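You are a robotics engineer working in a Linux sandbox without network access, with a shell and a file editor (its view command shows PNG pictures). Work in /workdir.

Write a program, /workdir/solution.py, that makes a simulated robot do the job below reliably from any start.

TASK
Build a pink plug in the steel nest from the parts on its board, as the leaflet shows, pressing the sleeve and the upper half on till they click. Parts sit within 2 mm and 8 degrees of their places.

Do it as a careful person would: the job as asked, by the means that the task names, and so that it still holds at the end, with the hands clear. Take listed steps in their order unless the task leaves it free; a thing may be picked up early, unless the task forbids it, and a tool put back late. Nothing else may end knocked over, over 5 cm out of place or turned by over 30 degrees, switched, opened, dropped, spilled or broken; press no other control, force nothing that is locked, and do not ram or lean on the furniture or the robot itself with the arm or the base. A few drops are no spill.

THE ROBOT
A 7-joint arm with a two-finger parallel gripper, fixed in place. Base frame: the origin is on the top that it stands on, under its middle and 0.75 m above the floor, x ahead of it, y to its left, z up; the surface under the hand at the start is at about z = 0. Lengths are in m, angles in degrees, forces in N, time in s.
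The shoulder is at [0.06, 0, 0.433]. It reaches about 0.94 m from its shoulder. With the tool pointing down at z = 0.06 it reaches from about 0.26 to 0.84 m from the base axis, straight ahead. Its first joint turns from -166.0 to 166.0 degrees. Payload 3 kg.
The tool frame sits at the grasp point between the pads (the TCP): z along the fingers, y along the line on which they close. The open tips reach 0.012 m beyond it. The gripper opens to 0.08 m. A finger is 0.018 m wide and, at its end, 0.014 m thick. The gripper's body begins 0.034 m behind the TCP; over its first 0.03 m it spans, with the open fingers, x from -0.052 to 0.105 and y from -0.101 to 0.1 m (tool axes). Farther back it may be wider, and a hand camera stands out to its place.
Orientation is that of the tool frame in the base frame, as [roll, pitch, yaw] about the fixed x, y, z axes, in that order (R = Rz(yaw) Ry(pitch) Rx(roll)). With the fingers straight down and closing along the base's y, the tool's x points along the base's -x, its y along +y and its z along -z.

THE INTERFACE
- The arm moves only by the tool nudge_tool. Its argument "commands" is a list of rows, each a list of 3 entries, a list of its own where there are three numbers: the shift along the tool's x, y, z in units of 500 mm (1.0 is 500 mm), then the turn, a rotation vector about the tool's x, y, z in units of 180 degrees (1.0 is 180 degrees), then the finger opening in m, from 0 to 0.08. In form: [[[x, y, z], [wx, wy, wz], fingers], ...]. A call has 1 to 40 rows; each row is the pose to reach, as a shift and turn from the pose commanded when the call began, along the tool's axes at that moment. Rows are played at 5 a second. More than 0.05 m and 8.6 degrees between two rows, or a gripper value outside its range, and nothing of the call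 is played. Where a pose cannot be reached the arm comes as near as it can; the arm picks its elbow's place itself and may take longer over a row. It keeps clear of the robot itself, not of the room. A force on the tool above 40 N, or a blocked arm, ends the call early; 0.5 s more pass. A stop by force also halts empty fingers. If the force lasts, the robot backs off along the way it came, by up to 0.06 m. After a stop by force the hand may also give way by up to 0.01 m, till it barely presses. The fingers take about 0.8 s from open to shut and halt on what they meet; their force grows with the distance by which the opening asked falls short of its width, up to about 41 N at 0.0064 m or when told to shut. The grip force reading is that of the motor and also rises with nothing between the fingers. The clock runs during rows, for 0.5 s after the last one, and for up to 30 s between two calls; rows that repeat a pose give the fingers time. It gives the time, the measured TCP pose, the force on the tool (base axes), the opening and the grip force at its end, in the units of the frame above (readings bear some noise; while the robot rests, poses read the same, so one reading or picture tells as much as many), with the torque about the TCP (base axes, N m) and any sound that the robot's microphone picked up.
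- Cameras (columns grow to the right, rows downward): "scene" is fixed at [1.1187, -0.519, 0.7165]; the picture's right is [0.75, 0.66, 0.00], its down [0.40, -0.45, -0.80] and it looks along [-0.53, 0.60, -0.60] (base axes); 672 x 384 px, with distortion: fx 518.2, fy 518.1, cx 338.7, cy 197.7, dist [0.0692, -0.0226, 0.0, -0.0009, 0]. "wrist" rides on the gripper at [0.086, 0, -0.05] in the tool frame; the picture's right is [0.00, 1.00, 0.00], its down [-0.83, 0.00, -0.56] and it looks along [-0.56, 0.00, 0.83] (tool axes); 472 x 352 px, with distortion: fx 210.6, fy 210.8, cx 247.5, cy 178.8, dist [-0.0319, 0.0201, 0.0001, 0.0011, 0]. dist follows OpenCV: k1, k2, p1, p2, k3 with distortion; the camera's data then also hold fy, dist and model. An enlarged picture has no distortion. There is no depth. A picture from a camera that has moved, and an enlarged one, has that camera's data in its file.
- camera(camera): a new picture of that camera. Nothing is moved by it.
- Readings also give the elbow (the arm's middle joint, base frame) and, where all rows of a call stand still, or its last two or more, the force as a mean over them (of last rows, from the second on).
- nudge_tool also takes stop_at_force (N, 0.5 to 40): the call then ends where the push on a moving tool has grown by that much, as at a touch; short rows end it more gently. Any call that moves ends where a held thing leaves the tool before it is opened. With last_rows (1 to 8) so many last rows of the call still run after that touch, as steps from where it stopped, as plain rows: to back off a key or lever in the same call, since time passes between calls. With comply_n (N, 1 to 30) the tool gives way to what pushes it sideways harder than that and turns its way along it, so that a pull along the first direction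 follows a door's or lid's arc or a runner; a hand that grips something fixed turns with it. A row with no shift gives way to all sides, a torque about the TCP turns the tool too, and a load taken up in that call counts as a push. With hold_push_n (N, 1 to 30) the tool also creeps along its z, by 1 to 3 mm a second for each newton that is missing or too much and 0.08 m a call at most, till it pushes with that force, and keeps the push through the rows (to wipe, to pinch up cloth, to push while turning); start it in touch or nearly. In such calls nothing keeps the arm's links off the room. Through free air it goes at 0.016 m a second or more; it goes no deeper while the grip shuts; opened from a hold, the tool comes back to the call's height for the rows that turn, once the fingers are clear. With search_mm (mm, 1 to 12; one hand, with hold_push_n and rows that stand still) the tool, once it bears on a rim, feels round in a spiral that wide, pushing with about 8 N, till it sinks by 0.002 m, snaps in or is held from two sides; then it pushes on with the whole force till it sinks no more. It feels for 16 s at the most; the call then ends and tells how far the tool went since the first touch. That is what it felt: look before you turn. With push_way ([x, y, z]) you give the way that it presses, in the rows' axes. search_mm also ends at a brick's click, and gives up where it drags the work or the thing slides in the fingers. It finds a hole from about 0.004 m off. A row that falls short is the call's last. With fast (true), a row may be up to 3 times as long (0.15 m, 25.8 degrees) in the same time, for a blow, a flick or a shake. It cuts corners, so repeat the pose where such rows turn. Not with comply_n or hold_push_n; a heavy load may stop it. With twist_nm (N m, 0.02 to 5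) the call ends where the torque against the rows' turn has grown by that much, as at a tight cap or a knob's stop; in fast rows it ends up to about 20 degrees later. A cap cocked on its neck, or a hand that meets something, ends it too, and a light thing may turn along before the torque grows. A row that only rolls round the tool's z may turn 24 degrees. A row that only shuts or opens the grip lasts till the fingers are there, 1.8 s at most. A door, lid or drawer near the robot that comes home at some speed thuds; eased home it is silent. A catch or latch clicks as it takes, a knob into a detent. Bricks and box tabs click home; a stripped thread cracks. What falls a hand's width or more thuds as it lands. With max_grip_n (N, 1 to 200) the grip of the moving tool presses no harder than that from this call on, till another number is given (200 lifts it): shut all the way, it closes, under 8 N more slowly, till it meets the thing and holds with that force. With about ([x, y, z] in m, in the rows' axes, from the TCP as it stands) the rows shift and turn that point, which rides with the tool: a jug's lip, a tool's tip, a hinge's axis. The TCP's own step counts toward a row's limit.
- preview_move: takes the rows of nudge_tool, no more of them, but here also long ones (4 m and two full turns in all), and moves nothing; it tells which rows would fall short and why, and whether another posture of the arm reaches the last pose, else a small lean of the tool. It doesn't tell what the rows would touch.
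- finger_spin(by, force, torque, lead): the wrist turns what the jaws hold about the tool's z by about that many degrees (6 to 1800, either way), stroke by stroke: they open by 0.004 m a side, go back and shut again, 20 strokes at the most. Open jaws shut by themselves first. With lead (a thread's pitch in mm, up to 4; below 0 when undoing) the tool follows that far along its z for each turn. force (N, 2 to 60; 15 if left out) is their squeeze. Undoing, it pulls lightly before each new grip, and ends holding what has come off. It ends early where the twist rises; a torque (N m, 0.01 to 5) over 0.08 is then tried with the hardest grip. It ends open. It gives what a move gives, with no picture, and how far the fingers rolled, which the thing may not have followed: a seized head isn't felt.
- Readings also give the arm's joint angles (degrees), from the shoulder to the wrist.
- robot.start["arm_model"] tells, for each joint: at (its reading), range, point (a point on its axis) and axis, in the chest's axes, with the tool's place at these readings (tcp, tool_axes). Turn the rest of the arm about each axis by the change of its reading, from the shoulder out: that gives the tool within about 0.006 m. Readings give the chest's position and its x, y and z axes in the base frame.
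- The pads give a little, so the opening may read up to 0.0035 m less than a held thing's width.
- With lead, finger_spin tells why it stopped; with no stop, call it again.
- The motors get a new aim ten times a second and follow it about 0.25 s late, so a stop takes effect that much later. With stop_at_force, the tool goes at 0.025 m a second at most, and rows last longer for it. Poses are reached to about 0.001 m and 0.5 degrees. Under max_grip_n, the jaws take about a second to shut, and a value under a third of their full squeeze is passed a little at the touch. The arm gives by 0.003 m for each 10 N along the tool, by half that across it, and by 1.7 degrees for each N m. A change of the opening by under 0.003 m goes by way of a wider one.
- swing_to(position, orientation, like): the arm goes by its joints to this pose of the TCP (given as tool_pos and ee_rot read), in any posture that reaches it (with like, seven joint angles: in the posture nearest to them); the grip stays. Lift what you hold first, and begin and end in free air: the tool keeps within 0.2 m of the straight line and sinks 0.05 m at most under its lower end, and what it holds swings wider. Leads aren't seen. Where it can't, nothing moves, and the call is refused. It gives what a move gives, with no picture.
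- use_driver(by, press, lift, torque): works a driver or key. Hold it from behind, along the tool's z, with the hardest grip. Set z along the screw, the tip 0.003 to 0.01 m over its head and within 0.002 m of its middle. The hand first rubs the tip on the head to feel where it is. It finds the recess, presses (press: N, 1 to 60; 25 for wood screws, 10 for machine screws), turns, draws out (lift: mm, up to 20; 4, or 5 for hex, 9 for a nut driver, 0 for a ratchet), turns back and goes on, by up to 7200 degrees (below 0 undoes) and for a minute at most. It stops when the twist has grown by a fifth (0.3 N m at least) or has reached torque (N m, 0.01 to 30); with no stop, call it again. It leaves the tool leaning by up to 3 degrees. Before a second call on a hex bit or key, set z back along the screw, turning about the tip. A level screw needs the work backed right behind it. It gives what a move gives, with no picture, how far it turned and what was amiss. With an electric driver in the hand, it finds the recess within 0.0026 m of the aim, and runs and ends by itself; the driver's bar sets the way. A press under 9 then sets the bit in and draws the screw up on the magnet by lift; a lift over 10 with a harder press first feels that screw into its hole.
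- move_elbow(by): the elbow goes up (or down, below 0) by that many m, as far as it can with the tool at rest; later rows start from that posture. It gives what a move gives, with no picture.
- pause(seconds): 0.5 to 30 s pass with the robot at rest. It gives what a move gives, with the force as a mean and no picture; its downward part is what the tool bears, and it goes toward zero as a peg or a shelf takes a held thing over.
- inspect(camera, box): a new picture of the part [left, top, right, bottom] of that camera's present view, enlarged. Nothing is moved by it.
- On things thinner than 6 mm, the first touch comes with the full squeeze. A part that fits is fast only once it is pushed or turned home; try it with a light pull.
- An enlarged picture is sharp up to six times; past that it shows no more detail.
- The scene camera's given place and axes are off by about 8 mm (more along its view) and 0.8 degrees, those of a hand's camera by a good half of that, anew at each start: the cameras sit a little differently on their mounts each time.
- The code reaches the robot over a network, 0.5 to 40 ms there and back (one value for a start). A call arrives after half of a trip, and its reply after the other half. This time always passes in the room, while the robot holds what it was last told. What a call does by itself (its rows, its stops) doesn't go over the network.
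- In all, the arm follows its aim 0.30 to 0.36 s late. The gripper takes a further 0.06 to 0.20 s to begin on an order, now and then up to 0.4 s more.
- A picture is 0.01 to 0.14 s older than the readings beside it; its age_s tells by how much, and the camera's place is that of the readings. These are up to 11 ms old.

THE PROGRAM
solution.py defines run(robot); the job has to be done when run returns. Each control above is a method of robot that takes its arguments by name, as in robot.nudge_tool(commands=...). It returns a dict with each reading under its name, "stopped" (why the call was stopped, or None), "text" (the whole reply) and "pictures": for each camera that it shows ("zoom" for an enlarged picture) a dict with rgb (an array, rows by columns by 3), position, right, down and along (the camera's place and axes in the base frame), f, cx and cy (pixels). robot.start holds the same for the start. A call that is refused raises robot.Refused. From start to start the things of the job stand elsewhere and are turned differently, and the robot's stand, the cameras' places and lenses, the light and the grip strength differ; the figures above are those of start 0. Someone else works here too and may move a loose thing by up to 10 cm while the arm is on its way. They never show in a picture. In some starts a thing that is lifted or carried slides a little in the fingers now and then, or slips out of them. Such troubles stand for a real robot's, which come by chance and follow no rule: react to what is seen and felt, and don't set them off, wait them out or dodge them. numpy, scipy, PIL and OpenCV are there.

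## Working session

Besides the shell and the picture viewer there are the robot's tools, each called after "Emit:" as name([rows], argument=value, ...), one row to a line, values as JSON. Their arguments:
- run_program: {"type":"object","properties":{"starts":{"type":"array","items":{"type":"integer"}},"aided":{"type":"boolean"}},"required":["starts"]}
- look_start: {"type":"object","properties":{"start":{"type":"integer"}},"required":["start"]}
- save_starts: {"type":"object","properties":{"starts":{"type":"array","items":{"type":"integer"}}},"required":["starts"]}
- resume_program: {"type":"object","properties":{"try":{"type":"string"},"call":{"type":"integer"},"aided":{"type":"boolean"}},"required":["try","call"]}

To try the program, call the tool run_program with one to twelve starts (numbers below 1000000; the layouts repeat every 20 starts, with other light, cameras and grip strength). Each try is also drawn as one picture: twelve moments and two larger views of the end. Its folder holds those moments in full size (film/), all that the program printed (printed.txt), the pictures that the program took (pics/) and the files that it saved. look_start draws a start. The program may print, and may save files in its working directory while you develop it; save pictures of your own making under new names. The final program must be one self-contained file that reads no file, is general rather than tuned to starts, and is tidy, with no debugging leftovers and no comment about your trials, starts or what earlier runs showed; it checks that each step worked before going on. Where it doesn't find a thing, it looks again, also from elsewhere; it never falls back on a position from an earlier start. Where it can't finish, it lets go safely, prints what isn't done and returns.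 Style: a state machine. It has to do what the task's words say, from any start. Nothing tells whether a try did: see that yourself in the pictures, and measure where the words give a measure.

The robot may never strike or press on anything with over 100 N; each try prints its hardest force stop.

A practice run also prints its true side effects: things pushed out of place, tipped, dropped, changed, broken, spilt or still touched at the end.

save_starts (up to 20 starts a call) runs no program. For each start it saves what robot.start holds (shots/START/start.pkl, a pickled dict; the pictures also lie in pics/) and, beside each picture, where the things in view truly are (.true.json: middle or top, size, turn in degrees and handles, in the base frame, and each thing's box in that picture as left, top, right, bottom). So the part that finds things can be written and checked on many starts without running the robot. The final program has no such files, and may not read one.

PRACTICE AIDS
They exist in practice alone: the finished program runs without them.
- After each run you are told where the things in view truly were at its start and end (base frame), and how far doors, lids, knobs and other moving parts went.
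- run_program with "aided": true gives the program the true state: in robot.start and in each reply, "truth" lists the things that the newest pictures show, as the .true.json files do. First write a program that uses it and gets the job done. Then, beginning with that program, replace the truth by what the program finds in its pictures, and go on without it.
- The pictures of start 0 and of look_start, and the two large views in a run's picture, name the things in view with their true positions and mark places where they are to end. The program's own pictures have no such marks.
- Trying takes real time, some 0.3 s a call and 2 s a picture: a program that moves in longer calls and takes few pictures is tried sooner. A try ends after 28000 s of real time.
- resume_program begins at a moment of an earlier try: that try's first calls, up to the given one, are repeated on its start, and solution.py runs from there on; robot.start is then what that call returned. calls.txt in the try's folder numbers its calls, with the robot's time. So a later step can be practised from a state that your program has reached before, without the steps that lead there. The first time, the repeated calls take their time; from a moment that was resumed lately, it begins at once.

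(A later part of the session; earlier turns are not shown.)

```bash
cd /workdir && cat src/c_fit.py src/d_arm.py
```

```text
# ---------------------------------------------------------------- pictures and edge fitting

EDGE_FLOOR, EDGE_HALF = 0.025, 0.08     # contrasts at which an edge begins to count, and counts half
READING_NOISE = (0.13, 0.13, 0.13, 0.03, 0.03, 0.03)


class Guess:
    """A pose to be fitted, and how far it may be off along and about its own axes (0 holds it fixed)."""

    def __init__(self, T, slack=(0, 0, 0, 0, 0, 0)):
        self.T = T.copy()
        self.prior = T.copy()
        self.slack = np.array(slack, float)


class View:
    """A picture with the camera pose that came with it."""

    def __init__(self, picture):
        self.rgb = picture["rgb"].astype(np.float32) / 255
        self.image = cv2.GaussianBlur(np.sqrt(self.rgb + 0.01), (0, 0), 0.7)
        self.size = np.array(self.rgb.shape[1::-1])
        self.focal = np.array([picture["f"], picture.get("fy", picture["f"])])
        self.centre = np.array([picture["cx"], picture["cy"]])
        self.dist = picture.get("dist", np.zeros(5))
        axes = np.array([picture["right"], picture["down"], picture["along"]]).T
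        self.given = np.eye(4)
        self.given[:3, :3] = Rotation.from_matrix(axes).as_matrix()
        self.given[:3, 3] = 1000 * np.array(picture["position"])
        self.jitter = Guess(np.eye(4), READING_NOISE)

    def camera(self, mount_error):
        return self.given @ mount_error @ self.jitter.T

    def tool(self, mount_error):
        return self.camera(mount_error) @ inv(MOUNT @ mount_error)

    def pixels(self, points):
        """Projects points given in the camera's frame."""
        depth = np.maximum(points[..., 2], 1.0)
        x, y = points[..., 0] / depth, points[..., 1] / depth
        k1, k2, p1, p2, k3 = self.dist
        r2 = np.minimum(x * x + y * y, 4.0)
        k = 1 + r2 * (k1 + r2 * (k2 + r2 * k3))
        bent = (x * k + 2 * p1 * x * y + p2 * (r2 + 2 * x * x), y * k + p1 * (r2 + 2 * y * y) + 2 * p2 * x * y)
        return np.stack(bent, -1) * self.focal + self.centre

    def shows(self, uv, margin=3):
        return ((uv > margin) & (uv < self.size - 1 - margin)).all(-1)

    def sample(self, image, uv):
        uv = uv.astype(np.float32)
        return cv2.remap(image, uv[..., 0], uv[..., 1], cv2.INTER_LINEAR, borderMode=cv2.BORDER_REPLICATE)

    def on_plane(self, image, plane, half, cell):
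        """Redraws the image on the x-y plane of a pose in the camera's frame; also tells which cells it covers."""
        ticks = np.arange(-half, half + 1) * cell
        points = move(plane, np.stack([*np.meshgrid(ticks, ticks), np.zeros((len(ticks),) * 2)], -1))
        uv = self.pixels(points)
        seen = self.shows(uv, 1) & (points[..., 2] > 10)
        if seen.any():
            image = cv2.GaussianBlur(image, (0, 0), max(0.3, 0.4 * cell * self.focal[0] / np.median(points[seen, 2])))
        return self.sample(image, uv), seen

    def edge_offsets(self, uv, normal, width):
        """For each point, the offset along its normal to the likeliest edge, and that edge's weight."""
        reach = int(2.5 * width) + 3
        steps = np.arange(-reach, reach + 1)
        line = uv[:, None] + steps[None, :, None] * normal[:, None]
        tangent = normal[:, None, ::-1] * (1, -1)
        profile = sum(self.sample(self.image, line + t * tangent) for t in (-1.5, 0, 1.5)) / 3
        slope = np.linalg.norm(profile[:, 2:] - profile[:, :-2], axis=2)
        left, mid, right = slope[:, :-2], slope[:, 1:-1], slope[:, 2:]
        peak = (mid > left) & (mid >= right) & (mid > EDGE_FLOOR)
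        offset = steps[2:-2] + 0.5 * (left - right) / np.minimum(left - 2 * mid + right, -1e-6)
        weight = peak * mid / (mid + EDGE_HALF) * np.exp(-0.5 * (offset / width) ** 2)
        rows, best = np.arange(len(uv)), weight.argmax(1)
        return np.where(weight[rows, best] > 0, offset[rows, best], 0), weight[rows, best]


class Sighting:
    """A shape in a view. Its pose is in the base frame, or in the tool's if it rides with the hand.
    Hiders are the shapes that may stand in front of it, with their poses in the base frame."""

    def __init__(self, view, shape, guess, in_hand=False, hiders=()):
        self.view, self.shape, self.guess, self.in_hand, self.hiders = view, shape, guess, in_hand, hiders
        self.point = self.along = np.zeros((0, 3))

    def frame(self, mount_error):
        """The frame of its pose, seen from the camera."""
        return inv(MOUNT @ mount_error if self.in_hand else self.view.camera(mount_error))

    def select(self, mount_error, clip=True):
        """Chooses the edge points that are in sight."""
        T = self.frame(mount_error) @ self.guess.T
        index = self.shape.edges_seen_from(inv(T)[:3, 3])
        points = move(T, self.shape.point[index])
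        keep = (points[:, 2] > 10) & (self.view.shows(self.view.pixels(points)) | (not clip))
        for shape, place in self.hiders:
            local = inv(place) @ self.view.camera(mount_error)
            keep[keep] = ~shape.hides(local[:3, 3], move(local, points[keep]), grow=0.15)
        self.point, self.along = self.shape.point[index[keep]], self.shape.along[index[keep]]

    def measure(self, mount_error, width_mm):
        """Edge offsets, their weights, and their derivatives by the shape's pose and by the camera's."""
        T = self.frame(mount_error) @ self.guess.T
        q = move(T, self.point)
        uv = self.view.pixels(q)
        tangent = self.view.pixels(q + 0.05 * self.along @ T[:3, :3].T) - uv
        normal = unit(tangent)[:, ::-1] * (1, -1)
        grad = np.stack([np.sum((self.view.pixels(q + 0.01 * e) - uv) * normal, 1) for e in np.eye(3)], 1) / 0.01
        scale = self.view.focal[0] / max(10.0, np.median(q[:, 2]))
        offset, weight = self.view.edge_offsets(uv, normal, max(0.9, width_mm * scale))
        weight *= np.minimum(1, np.linalg.norm(tangent, axis=1) / (0.025 * scale))
        local = grad @ T[:3, :3]
        by_pose = np.c_[local, np.radians(np.cross(self.point, local))]
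        by_camera = -np.c_[grad, np.radians(np.cross(q, grad))]
        return offset, weight, by_pose, by_camera

    def support(self, mount_error):
        """The share of the expected edge points that lie on an edge of the picture."""
        self.select(mount_error)
        if len(self.point) < 25:
            return 0.0
        return float(np.mean(self.measure(mount_error, 0.15)[1] > 0.15))


def fit(sightings, mount, widths=(0.8, 0.5, 0.3, 0.15), jitter=False):
    """Moves the guesses until the shapes' edges meet those of the pictures. The mount error is a guess too;
    with jitter, each view's own pose may give by the noise of its reading."""
    guesses = [mount] + [s.guess for s in sightings] + [s.view.jitter for s in sightings if jitter]
    guesses = list({id(g): g for g in guesses}.values())
    columns = {id(g): 6 * i + np.arange(6) for i, g in enumerate(guesses)}
    slack = np.concatenate([g.slack for g in guesses])
    free = slack > 0
    pull = 1 / slack[free] ** 2
    for width in widths:
        for s in sightings:
            s.select(mount.T)
        for _ in range(3):
            H, b = np.zeros((len(slack), len(slack))), np.zeros(len(slack))
            for s in sightings:
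                if len(s.point) < 5:
                    continue
                offset, weight, by_pose, by_camera = s.measure(mount.T, width)
                J = np.zeros((len(offset), len(slack)))
                J[:, columns[id(mount)]], J[:, columns[id(s.guess)]] = by_camera, by_pose
                if jitter and not s.in_hand:
                    J[:, columns[id(s.view.jitter)]] = by_camera
                weight = weight * 0.1 * min(1, 0.3 / width) ** 2
                H += J.T @ (J * weight[:, None])
                b += J.T @ (weight * offset)
            drift = [inv(g.prior) @ g.T for g in guesses]
            drift = np.concatenate([np.r_[d[:3, 3], rotvec_of(d)] for d in drift])
            step = np.zeros(len(slack))
            step[free] = np.linalg.solve(H[np.ix_(free, free)] + np.diag(pull), b[free] - pull * drift[free])
            for g, d in zip(guesses, step.reshape(-1, 6)):
                g.T = g.T @ pose(d[:3], d[3:])


def slide(sighting, mount_error, trials, plane, reach, cell):
    """Slides the shape, from each trial pose, over a plane through its middle, by up to reach either way.
    Returns the score and the pose of each trial's best match, the best first."""
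    view, shape = sighting.view, sighting.shape
    plane_seen = sighting.frame(mount_error) @ plane
    eye = inv(plane_seen)[:3, 3]

    def cast(points):
        return (eye + (points - eye) * eye[2] / (eye[2] - points[:, 2:]))[:, :2] / cell

    stencils = []
    for T in trials:
        trial = Sighting(view, shape, Guess(T), sighting.in_hand, sighting.hiders)
        trial.select(mount_error, clip=False)
        if len(trial.point) >= 25:
            spots = cast(move(inv(plane) @ T, trial.point))
            ahead = cast(move(inv(plane) @ T, trial.point + 0.05 * trial.along)) - spots
            stencils.append((T, spots, 2 * np.arctan2(ahead[:, 1], ahead[:, 0])))
    if not stencils:
        return []
    radius = min(250, int(max(np.abs(spots).max() for _, spots, _ in stencils)) + 2)
    steps = int(reach / cell)
    image, seen = view.on_plane(view.image, plane_seen, radius + steps, cell)
    gx, gy = cv2.Scharr(image, -1, 1, 0) / 16, cv2.Scharr(image, -1, 0, 1) / 16
    field = np.dstack([np.sum(gy * gy - gx * gx, 2), np.sum(-2 * gx * gy, 2)])
    strength = np.sqrt(np.linalg.norm(field, axis=2, keepdims=True)) + 1e-6
    field = cv2.GaussianBlur(field * seen[..., None] / (strength * (strength + EDGE_HALF)), (0, 0), 0.8)
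    found = []
    for T, spots, angle in stencils:
        stencil = np.zeros((2 * radius + 1, 2 * radius + 1, 2), np.float32)
        cols, rows = np.clip(np.round(spots).astype(int) + radius, 0, 2 * radius).T
        np.add.at(stencil, (rows, cols), np.c_[np.cos(angle), np.sin(angle)] / len(angle))
        _, score, _, (col, row) = cv2.minMaxLoc(cv2.matchTemplate(field.astype(np.float32), stencil, cv2.TM_CCORR))
        found.append((score, plane @ flat((col - steps) * cell, (row - steps) * cell) @ inv(plane) @ T))
    return sorted(found, key=lambda f: -f[0])


def board_candidates(view, cell=4.0):
    """Where a wooden board with a steel plate in its middle may lie on the dark cloth; the likeliest first."""
    middle, half, radius = flat(350, 0, BOARD_THICK), int(850 / cell), int(215 / cell)
    red, green, blue = np.moveaxis(view.rgb + 0.02, 2, 0)
    total = red + green + blue
    wood = np.clip((green - blue) / total, -0.02, 0.09) - 1.5 * np.clip((red - green) / total - 0.12, 0, 0.06)
    image, seen = view.on_plane(wood.astype(np.float32), inv(view.given) @ middle, half, cell)
    seen = seen.astype(np.float32)
    image *= seen
    x, y = np.meshgrid(*[np.arange(-radius, radius + 1) * cell] * 2)
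    found = []
    for yaw in range(-90, 90, 5):
        u, v = np.abs(move(flat(yaw=-yaw), np.dstack([x, y, 0 * x]))[..., :2]).transpose(2, 0, 1)
        area = ((u < 185) & (v < 100)).astype(np.float32)
        board = ((u < 160) & (v < 75) & ((u > 52) | (v > 42))).astype(np.float32)
        n, nb, s, ss, sb = (cv2.matchTemplate(a, b, cv2.TM_CCORR) for a, b in (
            (seen, area), (seen, board), (image, area), (image * image, area), (image, board)))
        n = np.maximum(n, 1)
        spread = np.maximum(ss - s * s / n, 1e-4 * n) * np.maximum(nb - nb * nb / n, 1)
        score = (sb - s * nb / n) / np.sqrt(spread) * n / area.sum()
        _, best, _, (col, row) = cv2.minMaxLoc(score)
        found.append((best, middle @ flat((col + radius - half) * cell, (row + radius - half) * cell, 0, yaw)))
    return distinct(sorted(found, key=lambda f: -f[0]), 60)


def distinct(found, apart):
    """Drops the (score, pose) pairs that lie near one that comes earlier in the list."""
    kept = []
    for score, T in found:
        if all(np.linalg.norm(T[:3, 3] - other[:3, 3]) > apart for _, other in kept):
            kept.append((score, T))
    return kept

# ---------------------------------------------------------------- the arm and its hand camera

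GIVE = 8    # near the work the tool yields to pushes of over so many newtons


class Trouble(Exception):
    """A step did not work."""


def heading(T):
    """The hand's yaw against the direction from the robot to it, within the range that the wrist has."""
    return (yaw_of(T @ FLIP) - np.degrees(np.arctan2(T[1, 3], T[0, 3])) + 150) % 360 - 150


def between(start, end, step):
    """Poses on the straight way to the end, near enough to each other to be rows."""
    shift, turn = end[:3, 3] - start[:3, 3], rotvec_of(end @ inv(start))
    count = int(np.ceil(max(np.linalg.norm(shift) / step, np.linalg.norm(turn) / 8, 1)))
    return [pose(s * shift) @ turned(start, s * turn) for s in np.arange(1, count + 1) / count]


def route(start, targets):
    """The targets, with a waypoint added where the wrist has to turn the long way round."""
    poses = [start]
    for end in targets:
        turn = heading(end) - heading(poses[-1])
        if abs(turn) > 120 and np.linalg.norm(rotvec_of(end @ inv(poses[-1]))) > 10:
            poses.append(pose((end - poses[-1])[:3, 3] / 2) @ turned(poses[-1], (0, 0, turn / 2)))
        poses.append(end)
    return poses[1:]


class Arm:
    """Moves the tool to poses in the base frame and takes enlarged pictures with the hand camera."""

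    def __init__(self, robot):
        self.robot = robot
        self.lens = View(robot.start["pictures"]["wrist"])
        self.mount = Guess(np.eye(4), (5, 5, 5, 0.6, 0.6, 0.6))
        self.opening = 80.0
        self.offsets = []
        self.clicked = False
        self.read(robot.start)
        self.aim, self.doubt = self.T, 0.1

    def read(self, reply):
        self.reading = pose(1000 * np.array(reply["tool_pos"]))
        self.reading[:3, :3] = Rotation.from_euler("xyz", reply["ee_rot"], degrees=True).as_matrix()
        self.gap = 1000 * reply["finger_gap"]
        self.force = np.array(reply.get("mean force", reply["ft_force"]))
        for sound in re.findall("snap|click|pop", str(reply.get("heard"))):
            self.clicked = sound != "pop"

    @property
    def T(self):
        """The tool's pose, in the frame that the hand camera's places are given in."""
        return pose(np.mean(self.offsets[-12:], 0) if self.offsets else (0, 0, 0)) @ self.reading

    @property
    def M(self):
        """How the hand camera sits on its mount."""
        return self.mount.T

    def rows(self, poses):
        steps = [inv(self.aim) @ T for T in poses]
        return [[list(T[:3, 3] / 500), list(rotvec_of(T) / 180), self.opening / 1000] for T in steps]

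    def reaches(self, *targets):
        return not self.robot.preview_move(commands=self.rows(route(self.aim, targets))).get("would fall short")

    def play(self, poses, give=GIVE, **options):
        """Plays rows and tells why they were stopped, if they were. With give, the tool yields to a harder push.
        The arm lands within a millimetre of its aim, so the aim is filtered from the readings."""
        if give:
            options["comply_n"] = give
        way = inv(self.aim) @ poses[-1]
        reply = self.robot.nudge_tool(commands=self.rows(poses), **options)
        self.read(reply)
        self.aim = poses[-1].copy()
        self.doubt += 1e-4 * (way[:3, 3] @ way[:3, 3] + np.sum(rotvec_of(way) ** 2)) + 0.003
        miss = inv(self.aim) @ self.T
        if reply["stopped"]:
            self.aim, self.doubt = self.T, 0.3
        elif np.linalg.norm(self.force) < 1.5:
            if np.linalg.norm(miss[:3, 3]) > (3 if give else 9):
                self.aim, self.doubt = self.T, 10.0
            else:
                gain = self.doubt / (self.doubt + (0.1 if give else 3.0))
                self.aim = self.aim @ pose(gain * miss[:3, 3], gain * rotvec_of(miss))
                self.doubt *= 1 - gain
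        return reply["stopped"]

    def go(self, *targets, step=30.0, **options):
        """Moves through free air."""
        poses = [self.aim]
        for target in route(self.aim, targets):
            poses += between(poses[-1], target, step)
        for first in range(1, len(poses), 38):
            rows = poses[first:first + 38]
            stopped = self.play(rows + rows[-1:] * 2, **options)
            if stopped or np.linalg.norm((self.T - rows[-1])[:3, 3]) > 12:
                raise Trouble(stopped or "the arm fell short")

    def feel(self, target, step, force):
        """Moves toward the target till the tool meets something."""
        self.play(between(self.aim, target, step) + [target] * 2, stop_at_force=force)

    def settle(self, target, slack):
        """Comes down on the target again and again, till the tool rests within the slack along its own axes."""
        for attempt in range(10):
            hop = pose(move(flat(yaw=137 * attempt), (0.8, 0, 4)))
            self.play([hop @ target, raised(target, 2), target, target] if attempt else [target] * 3)
            if (np.abs(inv(target) @ self.T)[:3, 3] < slack).all():
                break

    def grip(self, opening, **options):
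        self.opening = float(opening)
        self.play([self.aim] * 3, **options)

    def look(self, point, radius):
        """An enlarged picture of the ball with this radius round the point."""
        seen = move(inv(self.T @ MOUNT @ self.M), point)
        size = self.lens.size
        half = size / 2 * np.clip(2 * radius * self.lens.focal[0] / max(seen[2], 1) / size[1], 1 / 6, 0.98)
        middle = np.clip(self.lens.pixels(seen), half, size - half)
        box = [int(round(v)) for v in (*(middle - half), *(middle + half))]
        view = View(self.robot.inspect(camera="wrist", box=box)["pictures"]["zoom"])
        self.offsets.append((view.given @ inv(MOUNT))[:3, 3] - self.reading[:3, 3])
        return view

    def fingers(self, view):
        """The fingers as hiders in a view."""
        return [(FINGER, view.tool(self.M) @ F) for F in finger_poses(self.gap)]
```

```bash
cd /workdir && cat src/e_plan.py
```

```text
# ---------------------------------------------------------------- the parts and how to take hold of them

# The part's axis that the fingers close along, the point between them, the width there, how far the tips reach
# beyond that point, and how high over its seat the part may be let go (below 0: it cannot be put in so).
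Hold = namedtuple("Hold", "axis centre width bite leeway")
Grasp = namedtuple("Grasp", "cost tool hold opening direct")

LOWER_HOLDS = (Hold(0, (0, 4, RIM / 2), 27.3, 2.45, 2.0), Hold(1, (0, 0, RIM / 2), 42.7, -1.0, 9.0))
UPPER_HOLDS = (Hold(0, (0, 4, RIM / 2), 27.3, 2.45, 1.0), Hold(1, (0, 0, RIM / 2), 42.7, -1.0, 2.5))
PIN_HOLDS = (Hold(1, (0, 0.2, 5.82), 29.0, 1.3, 2.3), Hold(0, (0, -10.3, 3.3), 5.8, 1.8, -1),
             Hold(2, (0, -10.3, 4.8), 9.6, 1.4, -1))
SLEEVE_HOLDS = (Hold(1, (0, 0, 0), 23.0, -1.8, 0.0), Hold(0, (0, 0, 0), 9.8, 2.5, -1))
PIN_DROOP = pose(rotvec=(-7, 0, 0))


def rolled(*angles):
    return [pose(rotvec=(0, angle, 0)) for angle in angles]


class Part:
    """A part of the plug. Its home is given in the nest's frame and its seat in the lower half's."""

    def __init__(self, name, shape, holds, grip, home, seat, lift, slack, rests, twins=(np.eye(4),), clicks=False):
        self.name, self.shape, self.holds, self.grip, self.home, self.seat = name, shape, holds, grip, home, seat
        self.lift, self.slack = lift, slack     # how high over the seat, and how closely, it is lined up
        self.rests, self.twins = rests, twins   # the ways in which it can lie, and the turns that leave it the same
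        self.clicks = clicks
        self.T = self.held = self.hold = None
        self.at_home, self.seated = True, False

    def righted(self, T, up):
        """Of the poses that are the same as T, the one whose z points most nearly that way."""
        return max((T @ twin for twin in self.twins), key=lambda P: P[:3, 2] @ up)


def kit():
    """The parts in the leaflet's order."""
    pin_rests = [PIN_DROOP] + [PIN_DROOP @ roll for roll in rolled(90, -90)] + rolled(180)
    pins = [Part(f"{which} pin", PIN, PIN_HOLDS, 15, flat(x, -34.9, STAND_HIGH), flat(side * POCKET_X, 22.2, 2.1),
                 lift, (0.17, 0.4, 0.7), pin_rests)
            for which, x, side, lift in (("first", 96, 1, 5), ("second", 138, -1, 6))]
    return [Part("lower half", LOWER, LOWER_HOLDS, 20, flat(-115, -26.4, STAND_HIGH), np.eye(4),
                 17, (0.4, 0.4, 1.0), rolled(0, 180)),
            *pins,
            Part("sleeve", SLEEVE, SLEEVE_HOLDS, 15, flat(115, 34.2, 14.75), flat(0, -28.8, RIM),
                 7, (0.4, 0.25, 0.7), rolled(0), rolled(0, 90, 180, 270), clicks=True),
            Part("upper half", UPPER, UPPER_HOLDS, 20, flat(-115, 38.4, STAND_HIGH + RIM) @ FLIP,
                 flat(0, 0, 2 * RIM) @ FLIP, 8, (0.3, 0.3, 0.7), rolled(180, 0), clicks=True)]


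def grid(xs, ys, zs):
    return np.array(list(product(xs, ys, zs)), float)


FINGER_POINTS = np.vstack([FINGER.point[::3], grid(np.linspace(-4.5, 4.5, 6), np.linspace(0, 14.3, 9), [TIP])])
BODY_POINTS = np.vstack([grid(np.linspace(-52, 105, 42), np.linspace(-101, 100, 52), [-34]),
                         grid([-52, 105], np.linspace(-101, 100, 26), np.linspace(-200, -40, 17))])
FAR_END = 195.0     # the leaflet stands beyond the board's far end; no part of the hand goes farther than this


def hand_points(*gaps):
    return np.vstack([BODY_POINTS] + [move(F, FINGER_POINTS) for gap in gaps for F in finger_poses(gap)])


class Relief:
    """How high things stand on each spot of the board and round it."""

    CELL, HALF = 0.5, 360

    def __init__(self, board, things, margin):
        self.board, self.frame = board, inv(board)
        self.height = np.full((int(2 * self.HALF / self.CELL) + 1,) * 2, -BOARD_THICK, np.float32)
        pieces = [move(self.frame @ T, piece) for shape, T in things for piece in shape.pieces]
        for piece in sorted(pieces, key=lambda p: p[:, 2].max()):
            cv2.fillConvexPoly(self.height, cv2.convexHull(self.cells(piece)), float(piece[:, 2].max()))
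        size = 2 * int(margin / self.CELL) + 1
        self.height = cv2.dilate(self.height, np.ones((size, size), np.uint8))

    def cells(self, points):
        return np.round((np.clip(points[:, :2], -self.HALF, self.HALF) + self.HALF) / self.CELL).astype(np.int32)

    def gaps(self, T, points):
        """How far each point of something with this pose could go down."""
        points = move(self.frame @ T, points)
        cols, rows = self.cells(points).T
        return points[:, 2] - self.height[rows, cols]

    def overhang(self, tool):
        return move(self.frame @ tool, BODY_POINTS)[:, 0].max() - FAR_END

    def allows(self, tool):
        return self.overhang(tool) < 0 and -135 < heading(tool) < 195


def bite_of(held, hold):
    """How far the finger tips reach beyond the less well covered of the hold's two ends."""
    ends = move(held, np.array(hold.centre) + np.outer((1, -1), np.eye(3)[hold.axis]) * hold.width / 2)
    return np.min(np.interp(np.abs(ends[:, 0]), (4.5, 7.55, 8.8), (TIP, 10.95, 0)) - ends[:, 2])


def stand_off(held, hold, seat, relief):
    """How high over its seat the held part is when the fingers come to rest on something."""
    return max(0.0, -relief.gaps(seat @ inv(held), hand_points(hold.width, hold.width + 6)).min())


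def insertable(held, hold, seat, relief):
    """Tells whether a part can be put on its seat as it is held."""
    tool = seat @ inv(held)
    return (abs(held[1, hold.axis]) > 0.995 and tilt_of(tool @ FLIP) < 24 and relief.allows(tool)
            and bite_of(held, hold) > hold.bite - 1.5 and stand_off(held, hold, seat, relief) <= hold.leeway)


def hand_frames(part, T, hold):
    """Frames of the hand at the hold's centre, and what each costs for leaning or for closing askew."""
    axis, centre = T[:3, hold.axis], move(T, hold.centre)
    slope = np.degrees(np.arcsin(min(1, abs(axis[2]))))
    if slope > 45:
        return
    for side, share in product((1, -1), (1, 0.6, 0) if slope > 2 else (1,)):
        y = unit(side * axis * (1, 1, share))
        z = unit(y[2] * y - (0, 0, 1))
        level = framed(np.cross(y, z), z, centre)
        down = (inv(level) @ T @ inv(part.home))[:3, 2] * -1
        own = np.degrees(np.arctan2(down[0], down[2]))
        for lean in {-20, -10, 0, 10, 20, 30, 40, float(np.clip(own, -20, 40))}:
            yield level @ rolled(lean)[0], abs(lean) / 20 + abs(lean - own) / 8 + slope * (1 - share) / 4


def grasps(part, T, seat, wide, tight):
    """The ways to take the part from where it lies, the best first."""
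    found = []
    for rank, hold in enumerate(part.holds):
        hands = {spare: hand_points(hold.width, hold.width + spare) for spare in (10, 5)}
        for frame, cost in hand_frames(part, T, hold):
            if not wide.allows(frame):
                continue
            cost += abs(heading(frame) - 20) / 100 + 3 * rank
            for shift, spare in product((0, 4, -4), hands):
                extra = abs(shift) / 3 + (10 - spare) / 3
                tool = frame @ flat(shift, 0, hold.bite - TIP)
                if (not shift and insertable(inv(tool) @ T, hold, seat, tight)
                        and wide.gaps(tool, hands[spare]).min() > 0.8):
                    found.append(Grasp(cost + extra, tool, hold, hold.width + spare, True))
                tool = frame @ flat(shift, 0, 3.5 - TIP)
                room = wide.gaps(tool, hands[spare]).min()
                bite = bite_of(inv(raised(tool, max(0, -room))) @ T, hold)
                if bite > 0.2:
                    tool = raised(tool, max(0, np.clip(bite - 1.5, -0.7, 0.9) - room))
                    found.append(Grasp(20 + cost + extra - min(bite, 3), tool, hold, hold.width + spare, False))
    return sorted(found, key=lambda g: g.cost)


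def places(part, stands, wide):
    """Poses of the hand in which the held part may be let go, with the part's pose after that; the best first."""
    rest = part.rests[0]
    rest = flat(z=-move(rest, part.shape.corners)[:, 2].min()) @ rest
    apron = np.vstack([part.shape.point[::8] + shift for shift in grid((-2, 2), (-2, 2), [0])])
    apron = move(rest, apron) * (1, 1, 0)
    spots = [(0.0, wide.board @ stand, False) for stand in stands]
    for x, y, yaw in product(range(-140, 141, 4), range(-52, 53, 4), range(0, 360, 45)):
        spot = wide.board @ flat(x, y, 0, yaw)
        if np.abs(wide.gaps(spot, apron)).max() < 0.5:
            spots.append((5 + abs(x) / 50 + (yaw != 0), spot @ rest, True))
    hand = hand_points(part.hold.width, part.hold.width + 6)
    found = []
    for cost, P, may_lean in spots:
        lean = rotvec_of(P @ inv(part.held) @ FLIP @ flat(yaw=-yaw_of(P @ inv(part.held) @ FLIP)))
        angle = np.linalg.norm(lean)
        for left in {0.0, min(angle, 10), min(angle, 20), angle} if may_lean and angle > 20 else {0.0}:
            leaning = turned(P, -left * unit(lean), part.shape.middle)
            if may_lean:
                leaning = raised(leaning, -wide.gaps(leaning, part.shape.corners).min())
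            tool = leaning @ inv(part.held)
            if angle - left < 62 and wide.allows(tool):
                drop = max(0.0, 0.8 - wide.gaps(tool, hand).min())
                if drop < (40 if may_lean else 1.5):
                    found.append((cost + drop + (left / 2 if left <= 20 else 60), raised(tool, drop), P))
    return sorted(found, key=lambda f: f[0])
```

```bash
cd /workdir && cat src/f_job.py
```

```text
# ---------------------------------------------------------------- the job, as a state machine

LOWER_SEAT = flat(0, -1.52, NEST_FLOOR)
TRAVEL = 42.0       # the hand and its load travel at least this high over the board
SEEN = 0.55         # the share of its edges that a thing must show
LEVEL, LOOSE = (2, 2, 0.5, 0.2, 0.2, 3), (2, 2, 2, 5, 5, 5)
MAX_TROUBLES, MAX_GRASPS = 12, 12      # for each part


class Job:
    """Each state is a method that returns the name of the next state."""

    def __init__(self, robot):
        self.robot, self.arm = robot, Arm(robot)
        self.parts = kit()
        self.lower, self.part = self.parts[0], self.parts[0]
        self.nest = self.seat_seen = None
        self.troubles = self.grasps = 0

    # ------------------------------------------------------------ what is known

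    def things(self, *but):
        """The shapes that stand on the table, with their poses."""
        parts = [(p.shape, p.T) for p in self.parts if p.held is None and p not in but]
        return [(BOARD, self.nest), (NEST, self.nest)] + parts

    def relief(self, margin):
        return Relief(self.nest, self.things(self.part), margin)

    def seat(self, part):
        return (self.nest @ LOWER_SEAT if part is self.lower else self.lower.T) @ part.seat

    def base(self, part):
        """The shape that the part is lined up with, and its pose."""
        return (NEST, self.nest) if part.shape in (LOWER, UPPER) else (LOWER, self.lower.T)

    def hiders(self, view, shape, T):
        near = [(s, P) for s, P in self.things(self.part)
                if s is BOARD or (np.linalg.norm((P - T)[:2, 3]) < 75 and not (s is shape and np.allclose(P, T, atol=3)))]
        if self.part.held is not None:
            near.append((self.part.shape, view.tool(self.arm.M) @ self.part.held))
        return near + self.arm.fingers(view)

    # ------------------------------------------------------------ seeing

    def see(self, view, shape, T, slack, reach=0.0, more_hiders=()):
        """The pose of a thing that lies within reach of T, and its support."""
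        M = self.arm.M
        sighting = Sighting(view, shape, Guess(T, slack), hiders=self.hiders(view, shape, T) + list(more_hiders))
        if reach:
            trials = [turned(T, (0, 0, yaw), shape.middle) for yaw in range(-9, 10, 3)]
            for _, best in slide(sighting, M, trials, pose(move(T, shape.middle)), reach, 0.4)[:1]:
                sighting.guess = Guess(best, slack)
        fit([sighting], Guess(M))
        return sighting.guess.T, sighting.support(M)

    def see_held(self, view):
        """Measures anew how the part sits in the fingers, in which it may have slid."""
        arm, part = self.arm, self.part
        self.check_grip()
        hiders = arm.fingers(view) + [(s, T) for s, T in self.things() if s is NEST]
        sightings = [Sighting(view, part.shape, Guess(part.held, (0.7, 0.7, 0.7, 2, 2, 2)), True, hiders)]
        middle = move(part.held, part.shape.middle)
        sight = unit(MOUNT[:3, 3] - middle)
        trials = [turned(part.held, (0, lean, 0), part.shape.middle) for lean in range(-24, 25, 6)]
        plane = framed(np.cross((0, 1, 0), sight), sight, middle)
        for _, T in slide(sightings[0], arm.M, trials, plane, 7, 0.3)[:2]:
            sightings.append(Sighting(view, part.shape, Guess(T, (3, 3, 3, 5, 5, 5)), True, hiders))
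        for sighting in sightings:
            fit([sighting], Guess(arm.M))
        supports = [s.support(arm.M) + 0.05 * (s is sightings[0]) for s in sightings]
        if max(supports) < SEEN:
            raise Trouble("it is not seen between the fingers")
        part.held = part.righted(sightings[np.argmax(supports)].guess.T, (0, 0, -1))

    def check_grip(self):
        if abs(self.arm.gap - self.part.hold.width) > 3:
            raise Trouble("the fingers do not hold it")

    # ------------------------------------------------------------ moving

    def over(self, tool):
        """The pose straight above, at the height for travel."""
        points = hand_points(self.arm.opening)
        if self.part.held is not None:
            points = np.vstack([points, move(self.part.held, self.part.shape.corners)])
        return raised(tool, max(0.0, TRAVEL - move(inv(self.nest) @ tool, points)[:, 2].min()))

    def way_over(self, tool):
        return self.over(self.arm.aim), self.over(tool)

    def rise(self):
        arm = self.arm
        arm.go(raised(arm.aim, 8), step=4)
        arm.go(self.over(arm.aim))

    def let_go(self):
        self.part.T = self.arm.T @ self.part.held
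        self.arm.grip(self.part.hold.width + 6)
        self.part.held = None
        self.rise()

    def press(self, limit, depth):
        """Presses down in steps, till it clicks or the force has reached the limit."""
        arm, clicked = self.arm, self.arm.clicked
        for _ in range(depth):
            if arm.clicked > clicked or arm.force[2] > limit:
                break
            arm.play([raised(arm.aim, -1)] * 3, give=30)

    def choose_grasp(self):
        part, seat = self.part, self.seat(self.part)
        out_of_reach = []
        for grasp in grasps(part, part.T, seat, self.relief(1.0), self.relief(0.5)):
            if any(np.linalg.norm(rotvec_of(inv(other) @ grasp.tool)) < 6 for other in out_of_reach):
                continue
            way = [*self.way_over(grasp.tool), raised(grasp.tool, -3)]
            if grasp.direct:
                last = seat @ inv(part.T) @ grasp.tool
                way += [self.over(grasp.tool), self.over(last), last]
            if self.arm.reaches(*way):
                return grasp
            out_of_reach.append(grasp.tool)
        raise Trouble("the hand cannot get at it")

    # ------------------------------------------------------------ states

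    def survey(self):
        """Finds the board in the scene picture, and the nest on it with the hand camera."""
        arm = self.arm
        arm.go(raised(arm.aim, max(0, 305 - arm.aim[2, 3])), give=0)
        scene = View(self.robot.camera(camera="scene")["pictures"]["scene"])
        for _, board in board_candidates(scene)[:3]:
            board = board @ flat(yaw=180 * (not -90 < heading(board @ FLIP) < 90))
            if not arm.reaches(board @ flat(z=296) @ FLIP):
                continue
            arm.go(board @ flat(z=296) @ FLIP, give=0)
            for reach, yaws in ((50, range(-8, 9, 2)), (130, range(-45, 46, 3))):
                sighting = Sighting(arm.look(board[:3, 3], 50 + reach), NEST, Guess(board))
                trials = [board @ flat(yaw=yaw + half) for yaw in yaws for half in (0, 180)]
                for _, T in slide(sighting, arm.M, trials, board @ flat(z=14), reach, 0.5 + reach / 100)[:1]:
                    sighting = Sighting(arm.look(T[:3, 3], 80), NEST, Guess(T, (5, 5, 3, 0.2, 0.2, 3)))
                    fit([sighting], Guess(arm.M), (2, 1, 0.5))
                    if sighting.support(arm.M) > SEEN:
                        return self.found_nest(sighting.guess.T)
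        raise Trouble("the nest is not seen")

    def found_nest(self, T):
        old, self.nest = self.nest, T
        for part in self.parts:
            part.T = T @ (part.home if old is None else inv(old) @ part.T)
        return "calibrate"

    def calibrate(self):
        """Finds out how the hand camera sits, from its pictures of the fingers and of the nest from three sides."""
        arm = self.arm
        nest, sightings = Guess(self.nest, (5, 5, 3, 0.2, 0.2, 3)), []
        if self.part.held is None:
            arm.opening = 30.0
        for yaw in (0, -90, 90):
            tool = nest.T @ flat(0, 0, 80, yaw) @ flat(20) @ FLIP
            if yaw and not arm.reaches(tool):
                continue
            arm.go(tool, give=GIVE * bool(yaw))
            if not sightings:
                pair = Shape([move(F, piece) for F in finger_poses(arm.gap) for piece in FINGER.pieces])
                sightings.append(Sighting(arm.look(arm.T[:3, 3], 28), pair, Guess(np.eye(4)), True))
                sight = unit(MOUNT[:3, 3] - pair.middle)
                plane = framed(np.cross((0, 1, 0), sight), sight, pair.middle)
                _, shift = slide(sightings[0], arm.M, [np.eye(4)], plane, 14, 0.3)[0]
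                arm.mount.T = inv(MOUNT) @ inv(shift) @ MOUNT @ arm.M
                fit(sightings, arm.mount, (1.2, 0.8, 0.5, 0.3, 0.15))
            view = arm.look(move(nest.T, (0, 0, 25)), 40)
            rough = Sighting(view, NEST, Guess(nest.T), hiders=arm.fingers(view))
            trials = [nest.T @ flat(yaw=turn) for turn in (-1.5, 0, 1.5)]
            rough.guess = Guess(slide(rough, arm.M, trials, nest.T @ flat(z=25), 12, 0.5)[0][1], (2, 2, 2, 0.3, 0.3, 1))
            fit([rough], Guess(arm.M), (1, 0.5, 0.3))
            camera = view.given @ arm.M
            view.jitter.T = inv(camera) @ nest.T @ inv(rough.guess.T) @ camera
            sightings.append(Sighting(view, NEST, nest, hiders=rough.hiders))
            nest.prior = nest.T.copy()
            fit(sightings, arm.mount, (0.5, 0.3, 0.15), jitter=True)
        if min(s.support(arm.M) for s in sightings[1:]) < SEEN:
            raise Trouble("the nest is not where it was seen")
        self.found_nest(nest.T)
        return "approach" if self.part.held is None else "carry"

    def approach(self):
        """Goes over the part and looks whether it is there."""
        arm, part = self.arm, self.part
        grasp = self.choose_grasp()
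        arm.opening = grasp.opening
        arm.go(*self.way_over(grasp.tool))
        view = arm.look(move(part.T, part.shape.middle), 32)
        T, support = self.see(view, part.shape, part.T, LEVEL if part.at_home else LOOSE, 8)
        if support < SEEN:
            return "search"
        part.T = T
        return "grasp"

    def search(self):
        raise Trouble("it is not found")

    def grasp(self):
        arm, part = self.arm, self.part
        self.grasps += 1
        if self.grasps > MAX_GRASPS:
            return "give_up"
        grasp = self.choose_grasp()
        held = inv(grasp.tool) @ part.T
        arm.opening = grasp.opening
        arm.go(*self.way_over(grasp.tool))
        arm.go(raised(grasp.tool, 10), step=10)
        view = arm.look(move(part.T, part.shape.middle), 26)
        T, support = self.see(view, part.shape, part.T, LEVEL if part.at_home else (1, 1, 1, 2, 2, 2))
        if support > SEEN:
            part.T = T
        tool = part.T @ inv(held)
        arm.go(raised(tool, 9), step=4)
        arm.feel(tool, 1.0, 3)
        if (arm.T - tool)[2, 3] > 2.5:
            raise Trouble("a finger met something")
        if grasp.direct:
            arm.settle(tool, (0.7, 0.7, 0.35))
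        arm.grip(0, max_grip_n=part.grip)
        part.held, part.hold, part.at_home = inv(arm.T) @ part.T, grasp.hold, False
        part.held[1, 3] -= move(part.held, grasp.hold.centre)[1]
        self.check_grip()
        self.rise()
        return "carry"

    def carry(self):
        """Takes the part over its seat, if it is held so that it can go in."""
        arm, part = self.arm, self.part
        self.see_held(arm.look(move(arm.T @ part.held, part.shape.middle), 26))
        seat = self.seat(part)
        tool = seat @ inv(part.held)
        if not (insertable(part.held, part.hold, seat, self.relief(0.5)) and arm.reaches(*self.way_over(tool), tool)):
            return "set_down"
        arm.go(*self.way_over(tool))
        self.check_grip()
        shape, place = self.base(part)
        found, support = self.see(arm.look(move(place, (0, 0, shape.corners[:, 2].max())), 40), shape, place, LEVEL, 5)
        if support < 0.45:
            raise Trouble("its seat is not seen")
        self.seat_seen = found @ inv(place) @ seat
        return "align"

    def set_down(self):
        """Lays the part on its stand or on the board, so that it can be taken anew."""
        arm, part = self.arm, self.part
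        wide, tight, seat = self.relief(1.0), self.relief(0.5), self.seat(part)
        stands = [other.home for other in self.parts if other.shape is part.shape and not other.at_home]
        verdicts = {}
        for _, tool, P in places(part, stands, wide)[:400]:
            if P.tobytes() not in verdicts:
                direct = [g.tool for g in grasps(part, P, seat, wide, tight) if g.direct and g.cost < 5]
                verdicts[P.tobytes()] = any(arm.reaches(*self.way_over(g), raised(g, -3)) for g in direct[:2])
            if verdicts[P.tobytes()] and arm.reaches(*self.way_over(tool), tool):
                arm.go(*self.way_over(tool))
                self.check_grip()
                arm.go(raised(tool, 8), step=10)
                arm.feel(raised(tool, -0.7), 0.6, 3)
                self.let_go()
                part.T = P
                return "approach"
        raise Trouble("there is no place to lay it")

    def align(self):
        """Lines the part up over its seat, by pictures that show both."""
        arm, part = self.arm, self.part
        shape, place = self.base(part)
        seat_on_base = inv(place) @ self.seat(part)
        arm.go(raised(self.seat_seen, part.lift) @ inv(part.held), step=6)
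        for attempt in range(5):
            view = arm.look(move(arm.T @ part.held, part.shape.middle) - (0, 0, part.lift / 2), 26 + part.lift / 3)
            self.see_held(view)
            found, support = self.see(view, shape, self.seat_seen @ inv(seat_on_base), (1, 1, 0.2, 0, 0, 1))
            if support < 0.45:
                raise Trouble("its seat is not seen")
            self.seat_seen = found @ seat_on_base
            step = inv(view.tool(arm.M)) @ raised(self.seat_seen, part.lift) @ inv(part.held)
            if (np.abs(step[:3, 3]) < part.slack).all() and np.linalg.norm(rotvec_of(step)) < 0.8:
                break
            arm.settle(arm.T @ step, part.slack)
        return "insert"

    def insert(self):
        arm, part = self.arm, self.part
        room = stand_off(part.held, part.hold, self.seat_seen, self.relief(0.0))
        arm.clicked = False
        arm.feel(raised(arm.aim, -part.lift - 1.5), 0.6, 3)
        self.check_grip()
        if not arm.clicked:
            self.press(*((15, 9) if part.shape is SLEEVE else (0.8, 2)))
        height = (arm.T @ part.held - self.seat_seen)[2, 3]
        if not arm.clicked and (part.shape is SLEEVE or height > room + (2.0 if part.clicks else 1.2)):
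            raise Trouble("it does not go in")
        self.let_go()
        return "close" if part.shape is UPPER else "check"

    def close(self):
        """Presses the upper half home with the shut fingers."""
        arm = self.arm
        arm.grip(0)
        tool = flat(*self.seat_seen[:3, 3], yaw_of(arm.aim @ FLIP)) @ flat(z=TIP) @ FLIP
        arm.go(raised(tool, 4), step=10)
        arm.feel(raised(tool, -1), 0.6, 4)
        self.press(10 if arm.clicked else 28, 14)
        self.rise()
        arm.grip(36)
        return "check"

    def check(self):
        """Looks whether the part sits in its place."""
        arm, part = self.arm, self.part
        shape, place = self.base(part)
        seat, still = self.seat(part), (1, 1, 0.3, 0.3, 0.3, 2)
        view = arm.look(move(seat, part.shape.middle), 32)
        found, _ = self.see(view, shape, place, still, 3, [(part.shape, seat)])
        expected = found @ inv(place) @ seat
        T, support = self.see(view, part.shape, expected, still, 2)
        miss = inv(expected) @ T
        part.T = seat @ miss
        if (support < SEEN or np.linalg.norm(miss[:3, 3]) > 1.4 or np.linalg.norm(rotvec_of(miss)) > 4
                or (part.clicks and not arm.clicked)):
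            raise Trouble("it does not sit in its place")
        part.seated = True
        if part is self.parts[-1]:
            return "leave"
        self.part = self.parts[self.parts.index(part) + 1]
        self.troubles = self.grasps = 0
        return "approach"

    def recover(self):
        """Rises clear after a step that failed, and goes on from what the fingers hold."""
        arm, part = self.arm, self.part
        self.troubles += 1
        if self.troubles > MAX_TROUBLES:
            return "give_up"
        if self.nest is None:
            return "survey"
        if part.held is not None and abs(arm.gap - part.hold.width) > 3:
            part.T, part.held = pose(((part.T + arm.T) / 2)[:3, 3]), None
            arm.opening = arm.gap + 10
        self.rise()
        return "search" if part.held is None else "carry"

    def give_up(self):
        print("Not in place:", ", ".join(part.name for part in self.parts if not part.seated))
        return "leave"

    def leave(self):
        self.arm.go(raised(self.arm.aim, 80), give=0)
        return None


def run(robot):
    job = Job(robot)
    state = "survey"
    while state:
        try:
            state = getattr(job, state)()
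        except (Trouble, robot.Refused) as trouble:
            print(f"{job.part.name}, {state}: {trouble}")
            state = None if state in ("give_up", "leave") else "recover"
```

```bash
cd /workdir && cat src/z_debug.py src/x_drop.py dev.py mont.py
```

```text
# ---- development harness (not part of the final program)
import pickle, builtins, time, traceback
LOG=open('log.txt','w')
def log(*a): builtins.print(*a,file=LOG,flush=True)
def print(*a): log('!!',*a); builtins.print(*a)
np.set_printoptions(suppress=True,linewidth=200)
def show(T): return np.round(np.r_[T[:3,3],rotvec_of(T)],2)
NAMES=('lower plug half','terminal pin','cord sleeve','upper plug half','steel plug nest','plug work board')
NAME={id(LOWER):'low',id(UPPER):'up',id(PIN):'pin',id(SLEEVE):'slv',id(NEST):'nest'}
class Spy:
    def __init__(s,r): s.r=r; s.start=r.start; s.Refused=r.Refused; s.n=0; s.known={}; s.t=0; s.last=r.start
    def __getattr__(s,name):
        def f(**k):
            rep=getattr(s.r,name)(**k); s.n+=1; s.t=rep.get('t',s.t); s.truth=rep.get('truth',getattr(s,'truth',None))
            if name=='nudge_tool':
                s.last=rep
                if rep.get('stopped') or rep.get('heard') or np.linalg.norm(rep['ft_force'])>2.6:
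                    log('      call',s.n,s.t,'F',rep.get('mean force',rep['ft_force']),'z',rep['tool_pos'][2],'gap',rep['finger_gap'],rep.get('heard'),(rep.get('stopped') or '')[:60])
            if name=='preview_move' and rep.get('would fall short'): log('      preview',str(rep['would fall short'])[:110])
            return rep
        return f
N=[0]
def overlay(name,s,mount,scale=1.5):
    v=s.view
    im=cv2.resize((v.rgb[:,:,::-1]*255).astype(np.uint8),None,fx=scale,fy=scale,interpolation=cv2.INTER_CUBIC)
    s.select(mount)
    if len(s.point)>=5:
        uv=v.pixels(move(s.frame(mount)@s.guess.T,s.point)); off,w,_,_=s.measure(mount,0.15)
        for p,k in zip(uv,w): cv2.circle(im,tuple(((p+0.5)*scale*16-8).astype(int)),14,(0,255,0) if k>0.15 else (255,0,0),-1,cv2.LINE_AA,4)
    N[0]+=1; cv2.putText(im,f'{N[0]} {name}',(5,25),0,0.8,(0,0,255),2); cv2.imwrite(f'o{N[0]:03d}_{name}.jpg',im); return N[0]
JOB=[None]
def wrap(cls,name,after=None,before=None):
    f=getattr(cls,name)
    def g(s,*a,**k):
        if before: before(s,*a,**k)
        r=f(s,*a,**k)
        if after: after(s,r,*a,**k)
        return r
    setattr(cls,name,g)
def after_see(j,r,view,shape,T,*a,**k):
    n=overlay(NAME[id(shape)],Sighting(view,shape,Guess(r[0]),hiders=j.hiders(view,shape,T)),j.arm.M)
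    log('    see',n,NAME[id(shape)],show(inv(j.nest)@r[0]),round(r[1],2))
def after_held(j,r,view):
    s=Sighting(view,j.part.shape,Guess(j.part.held),True,j.arm.fingers(view)); n=overlay('held',s,j.arm.M)
    log('    held',n,show(inv(j._h)@j.part.held),round(s.support(j.arm.M),2),'bite',round(bite_of(j.part.held,j.part.hold),2),'gap',round(j.arm.gap,1),
        'vs seat',show(inv(j.seat_seen)@view.tool(j.arm.M)@j.part.held) if j.state=='align' else '')
wrap(Job,'see',after_see)
wrap(Job,'see_held',after_held,lambda j,v:setattr(j,'_h',j.part.held.copy()))
wrap(Job,'choose_grasp',lambda j,g:log('    grasp',round(g.cost,1),'axis',g.hold.axis,'direct',g.direct,'open',g.opening,show(inv(j.nest)@g.tool@FLIP)))
wrap(Job,'let_go',None,lambda j:log('    let go at',show(inv(j.nest)@j.arm.T@j.part.held),'vs seat',None if j.seat_seen is None else show(inv(j.seat_seen)@j.arm.T@j.part.held),j.arm.force,j.arm.clicked))
wrap(Arm,'settle',lambda a,r,T,sl:log('    settle',a.robot.n-a._n,(inv(T)@a.T)[:3,3].round(2)),lambda a,*x:setattr(a,'_n',a.robot.n))
wrap(Job,'calibrate',lambda j,r:log('    mount',show(j.arm.M),'nest',show(j.nest)))
def before_state(name):
    def f(j):
        j.state=name; JOB[0]=j
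        log(f'{name} [{j.part.name}] call {j.robot.n} t {j.robot.t} cpu {time.process_time():.0f}')
    return f
for _n in 'survey calibrate approach search grasp carry set_down align insert close check recover give_up leave'.split():
    wrap(Job,_n,None,before_state(_n))
_run=run
EXTRA=[]
def run(robot):
    _run(Spy(robot))
    for f in EXTRA: f(JOB[0])
def pack(j,v): return dict(rgb=(v.rgb*255).round().astype(np.uint8),given=v.given,focal=v.focal,centre=v.centre)
def run(robot):
    robot=Spy(robot); j=Job(robot); a=j.arm; out=[]
    rng=np.random.default_rng(int(robot.start['pictures']['scene']['rgb'].sum())%100000)
    def drive(state,until):
        while state not in until: state=getattr(j,state)()
        return state
    drive('survey',('approach',))
    first=rng.random()<0.5
    for k,part in enumerate(j.parts):
      try:
        j.part=part
        if drive('approach',('carry','search'))!='carry': continue
        if k==0 and first: drive('carry',('approach',)); continue
        tool=j.over(j.seat(part)@inv(part.held)); start=a.aim
        s=rng.uniform(0,0.3) if rng.random()<0.5 else rng.uniform(0.3,1)
        poses=between(start,pose((tool-start)[:3,3])@start,30); n=len(poses)
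        cut=int(round(s*n)); off=pose(np.r_[rng.normal(0,4,2),0])
        rows=a.rows([off@start]+[off@p for p in poses]+[off@poses[-1]]*3)
        for r in rows[cut:]: r[2]=(part.hold.width+8)/1000
        a.read(robot.nudge_tool(commands=rows,comply_n=8)); a.aim=a.T; a.doubt=1; a.opening=80
        part.held=None
        a.go(j.nest@flat(0,0,200)@FLIP,give=0)
        rep=robot.camera(camera='wrist')
        nm={id(LOWER):'lower plug half',id(UPPER):'upper plug half',id(PIN):'terminal pin',id(SLEEVE):'cord sleeve'}[id(part.shape)]
        ts=[t for t in rep['truth'] if t['name']==nm]
        others=[q.T[:3,3] for q in j.parts if q is not part and q.shape is part.shape]
        t=max(ts,key=lambda t:min([np.linalg.norm(1000*np.array(t['centre'])[:2]-o[:2]) for o in others]+[999]))
        c=1000*np.array(t['centre']); rel=move(inv(j.nest),c)
        log('DROP',part.name,cut,n,rel.round(),t['yaw'],t['tilt'],t['size'])
        rec=dict(k=k,truth=t,nest=j.nest,M=a.M,parts=[q.T for q in j.parts],views=[])
        for yaw in (0,90):
            spot=np.r_[rel[:2]+rng.uniform(-35,35,2),5]
            G=flat(spot[0],spot[1],190,yaw)@flat(-26)@FLIP
            G[0,3]=np.clip(G[0,3],-70,70 if yaw else 120)
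            a.go(j.nest@G,give=0)
            rec['views'].append((move(j.nest,spot),pack(j,a.look(move(j.nest,spot),65)),pack(j,a.look(c,28))))
        out.append(rec); part.T=pose(c)@flat(yaw=t['yaw'])@pose(rotvec=rotvec_of(part.home))@pose(-part.shape.middle)
        pickle.dump(out,open('drops.pkl','wb'))
        a.go(j.nest@flat(0,0,100)@FLIP,give=0)
      except Trouble as e:
        log('TROUBLE',e); part.held=None; a.opening=60; j.rise()
import pickle,glob,os,sys
for _f in ('a_geom','b_models','c_fit'):
    exec(open(f'/workdir/src/{_f}.py').read())
from mont import mont
def load(path): return View(pickle.load(open(path,'rb')))
def overlay(sights,mount,scale=2,dots=True):
    if not isinstance(sights,list): sights=[sights]
    v=sights[0].view
    im=cv2.resize((v.rgb[:,:,::-1]*255).astype(np.uint8),None,fx=scale,fy=scale,interpolation=cv2.INTER_CUBIC)
    for s in sights:
        s.select(mount)
        if len(s.point)<5: continue
        uv=v.pixels(move(s.frame(mount)@s.guess.T,s.point))
        off,w,_,_=s.measure(mount,0.15)
        for p,k in zip(uv,w):
            cv2.circle(im,tuple(((p+0.5)*scale*16-8).astype(int)),18 if scale>=2 else 10,(0,255,0) if k>0.15 else (255,0,0),-1,cv2.LINE_AA,4)
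    return im
def show(T): return np.round(np.r_[T[:3,3],rotvec_of(T)],2)
np.set_printoptions(suppress=True,linewidth=160)
import sys,cv2,numpy as np
def mont(files,out,cols=2,scale=1.0):
    ims=[cv2.imread(f) if isinstance(f,str) else f for f in files]
    ims=[cv2.resize(i,None,fx=scale,fy=scale,interpolation=cv2.INTER_CUBIC) for i in ims]
    h=max(i.shape[0] for i in ims); w=max(i.shape[1] for i in ims)
    rows=(len(ims)+cols-1)//cols
    a=np.zeros((rows*h,cols*w,3),np.uint8)
    for k,i in enumerate(ims):
        a[k//cols*h:k//cols*h+i.shape[0],k%cols*w:k%cols*w+i.shape[1]]=i
    cv2.imwrite(out,a)
if __name__=='__main__':
    mont(sys.argv[4:],sys.argv[1],int(sys.argv[2]),float(sys.argv[3]))
```

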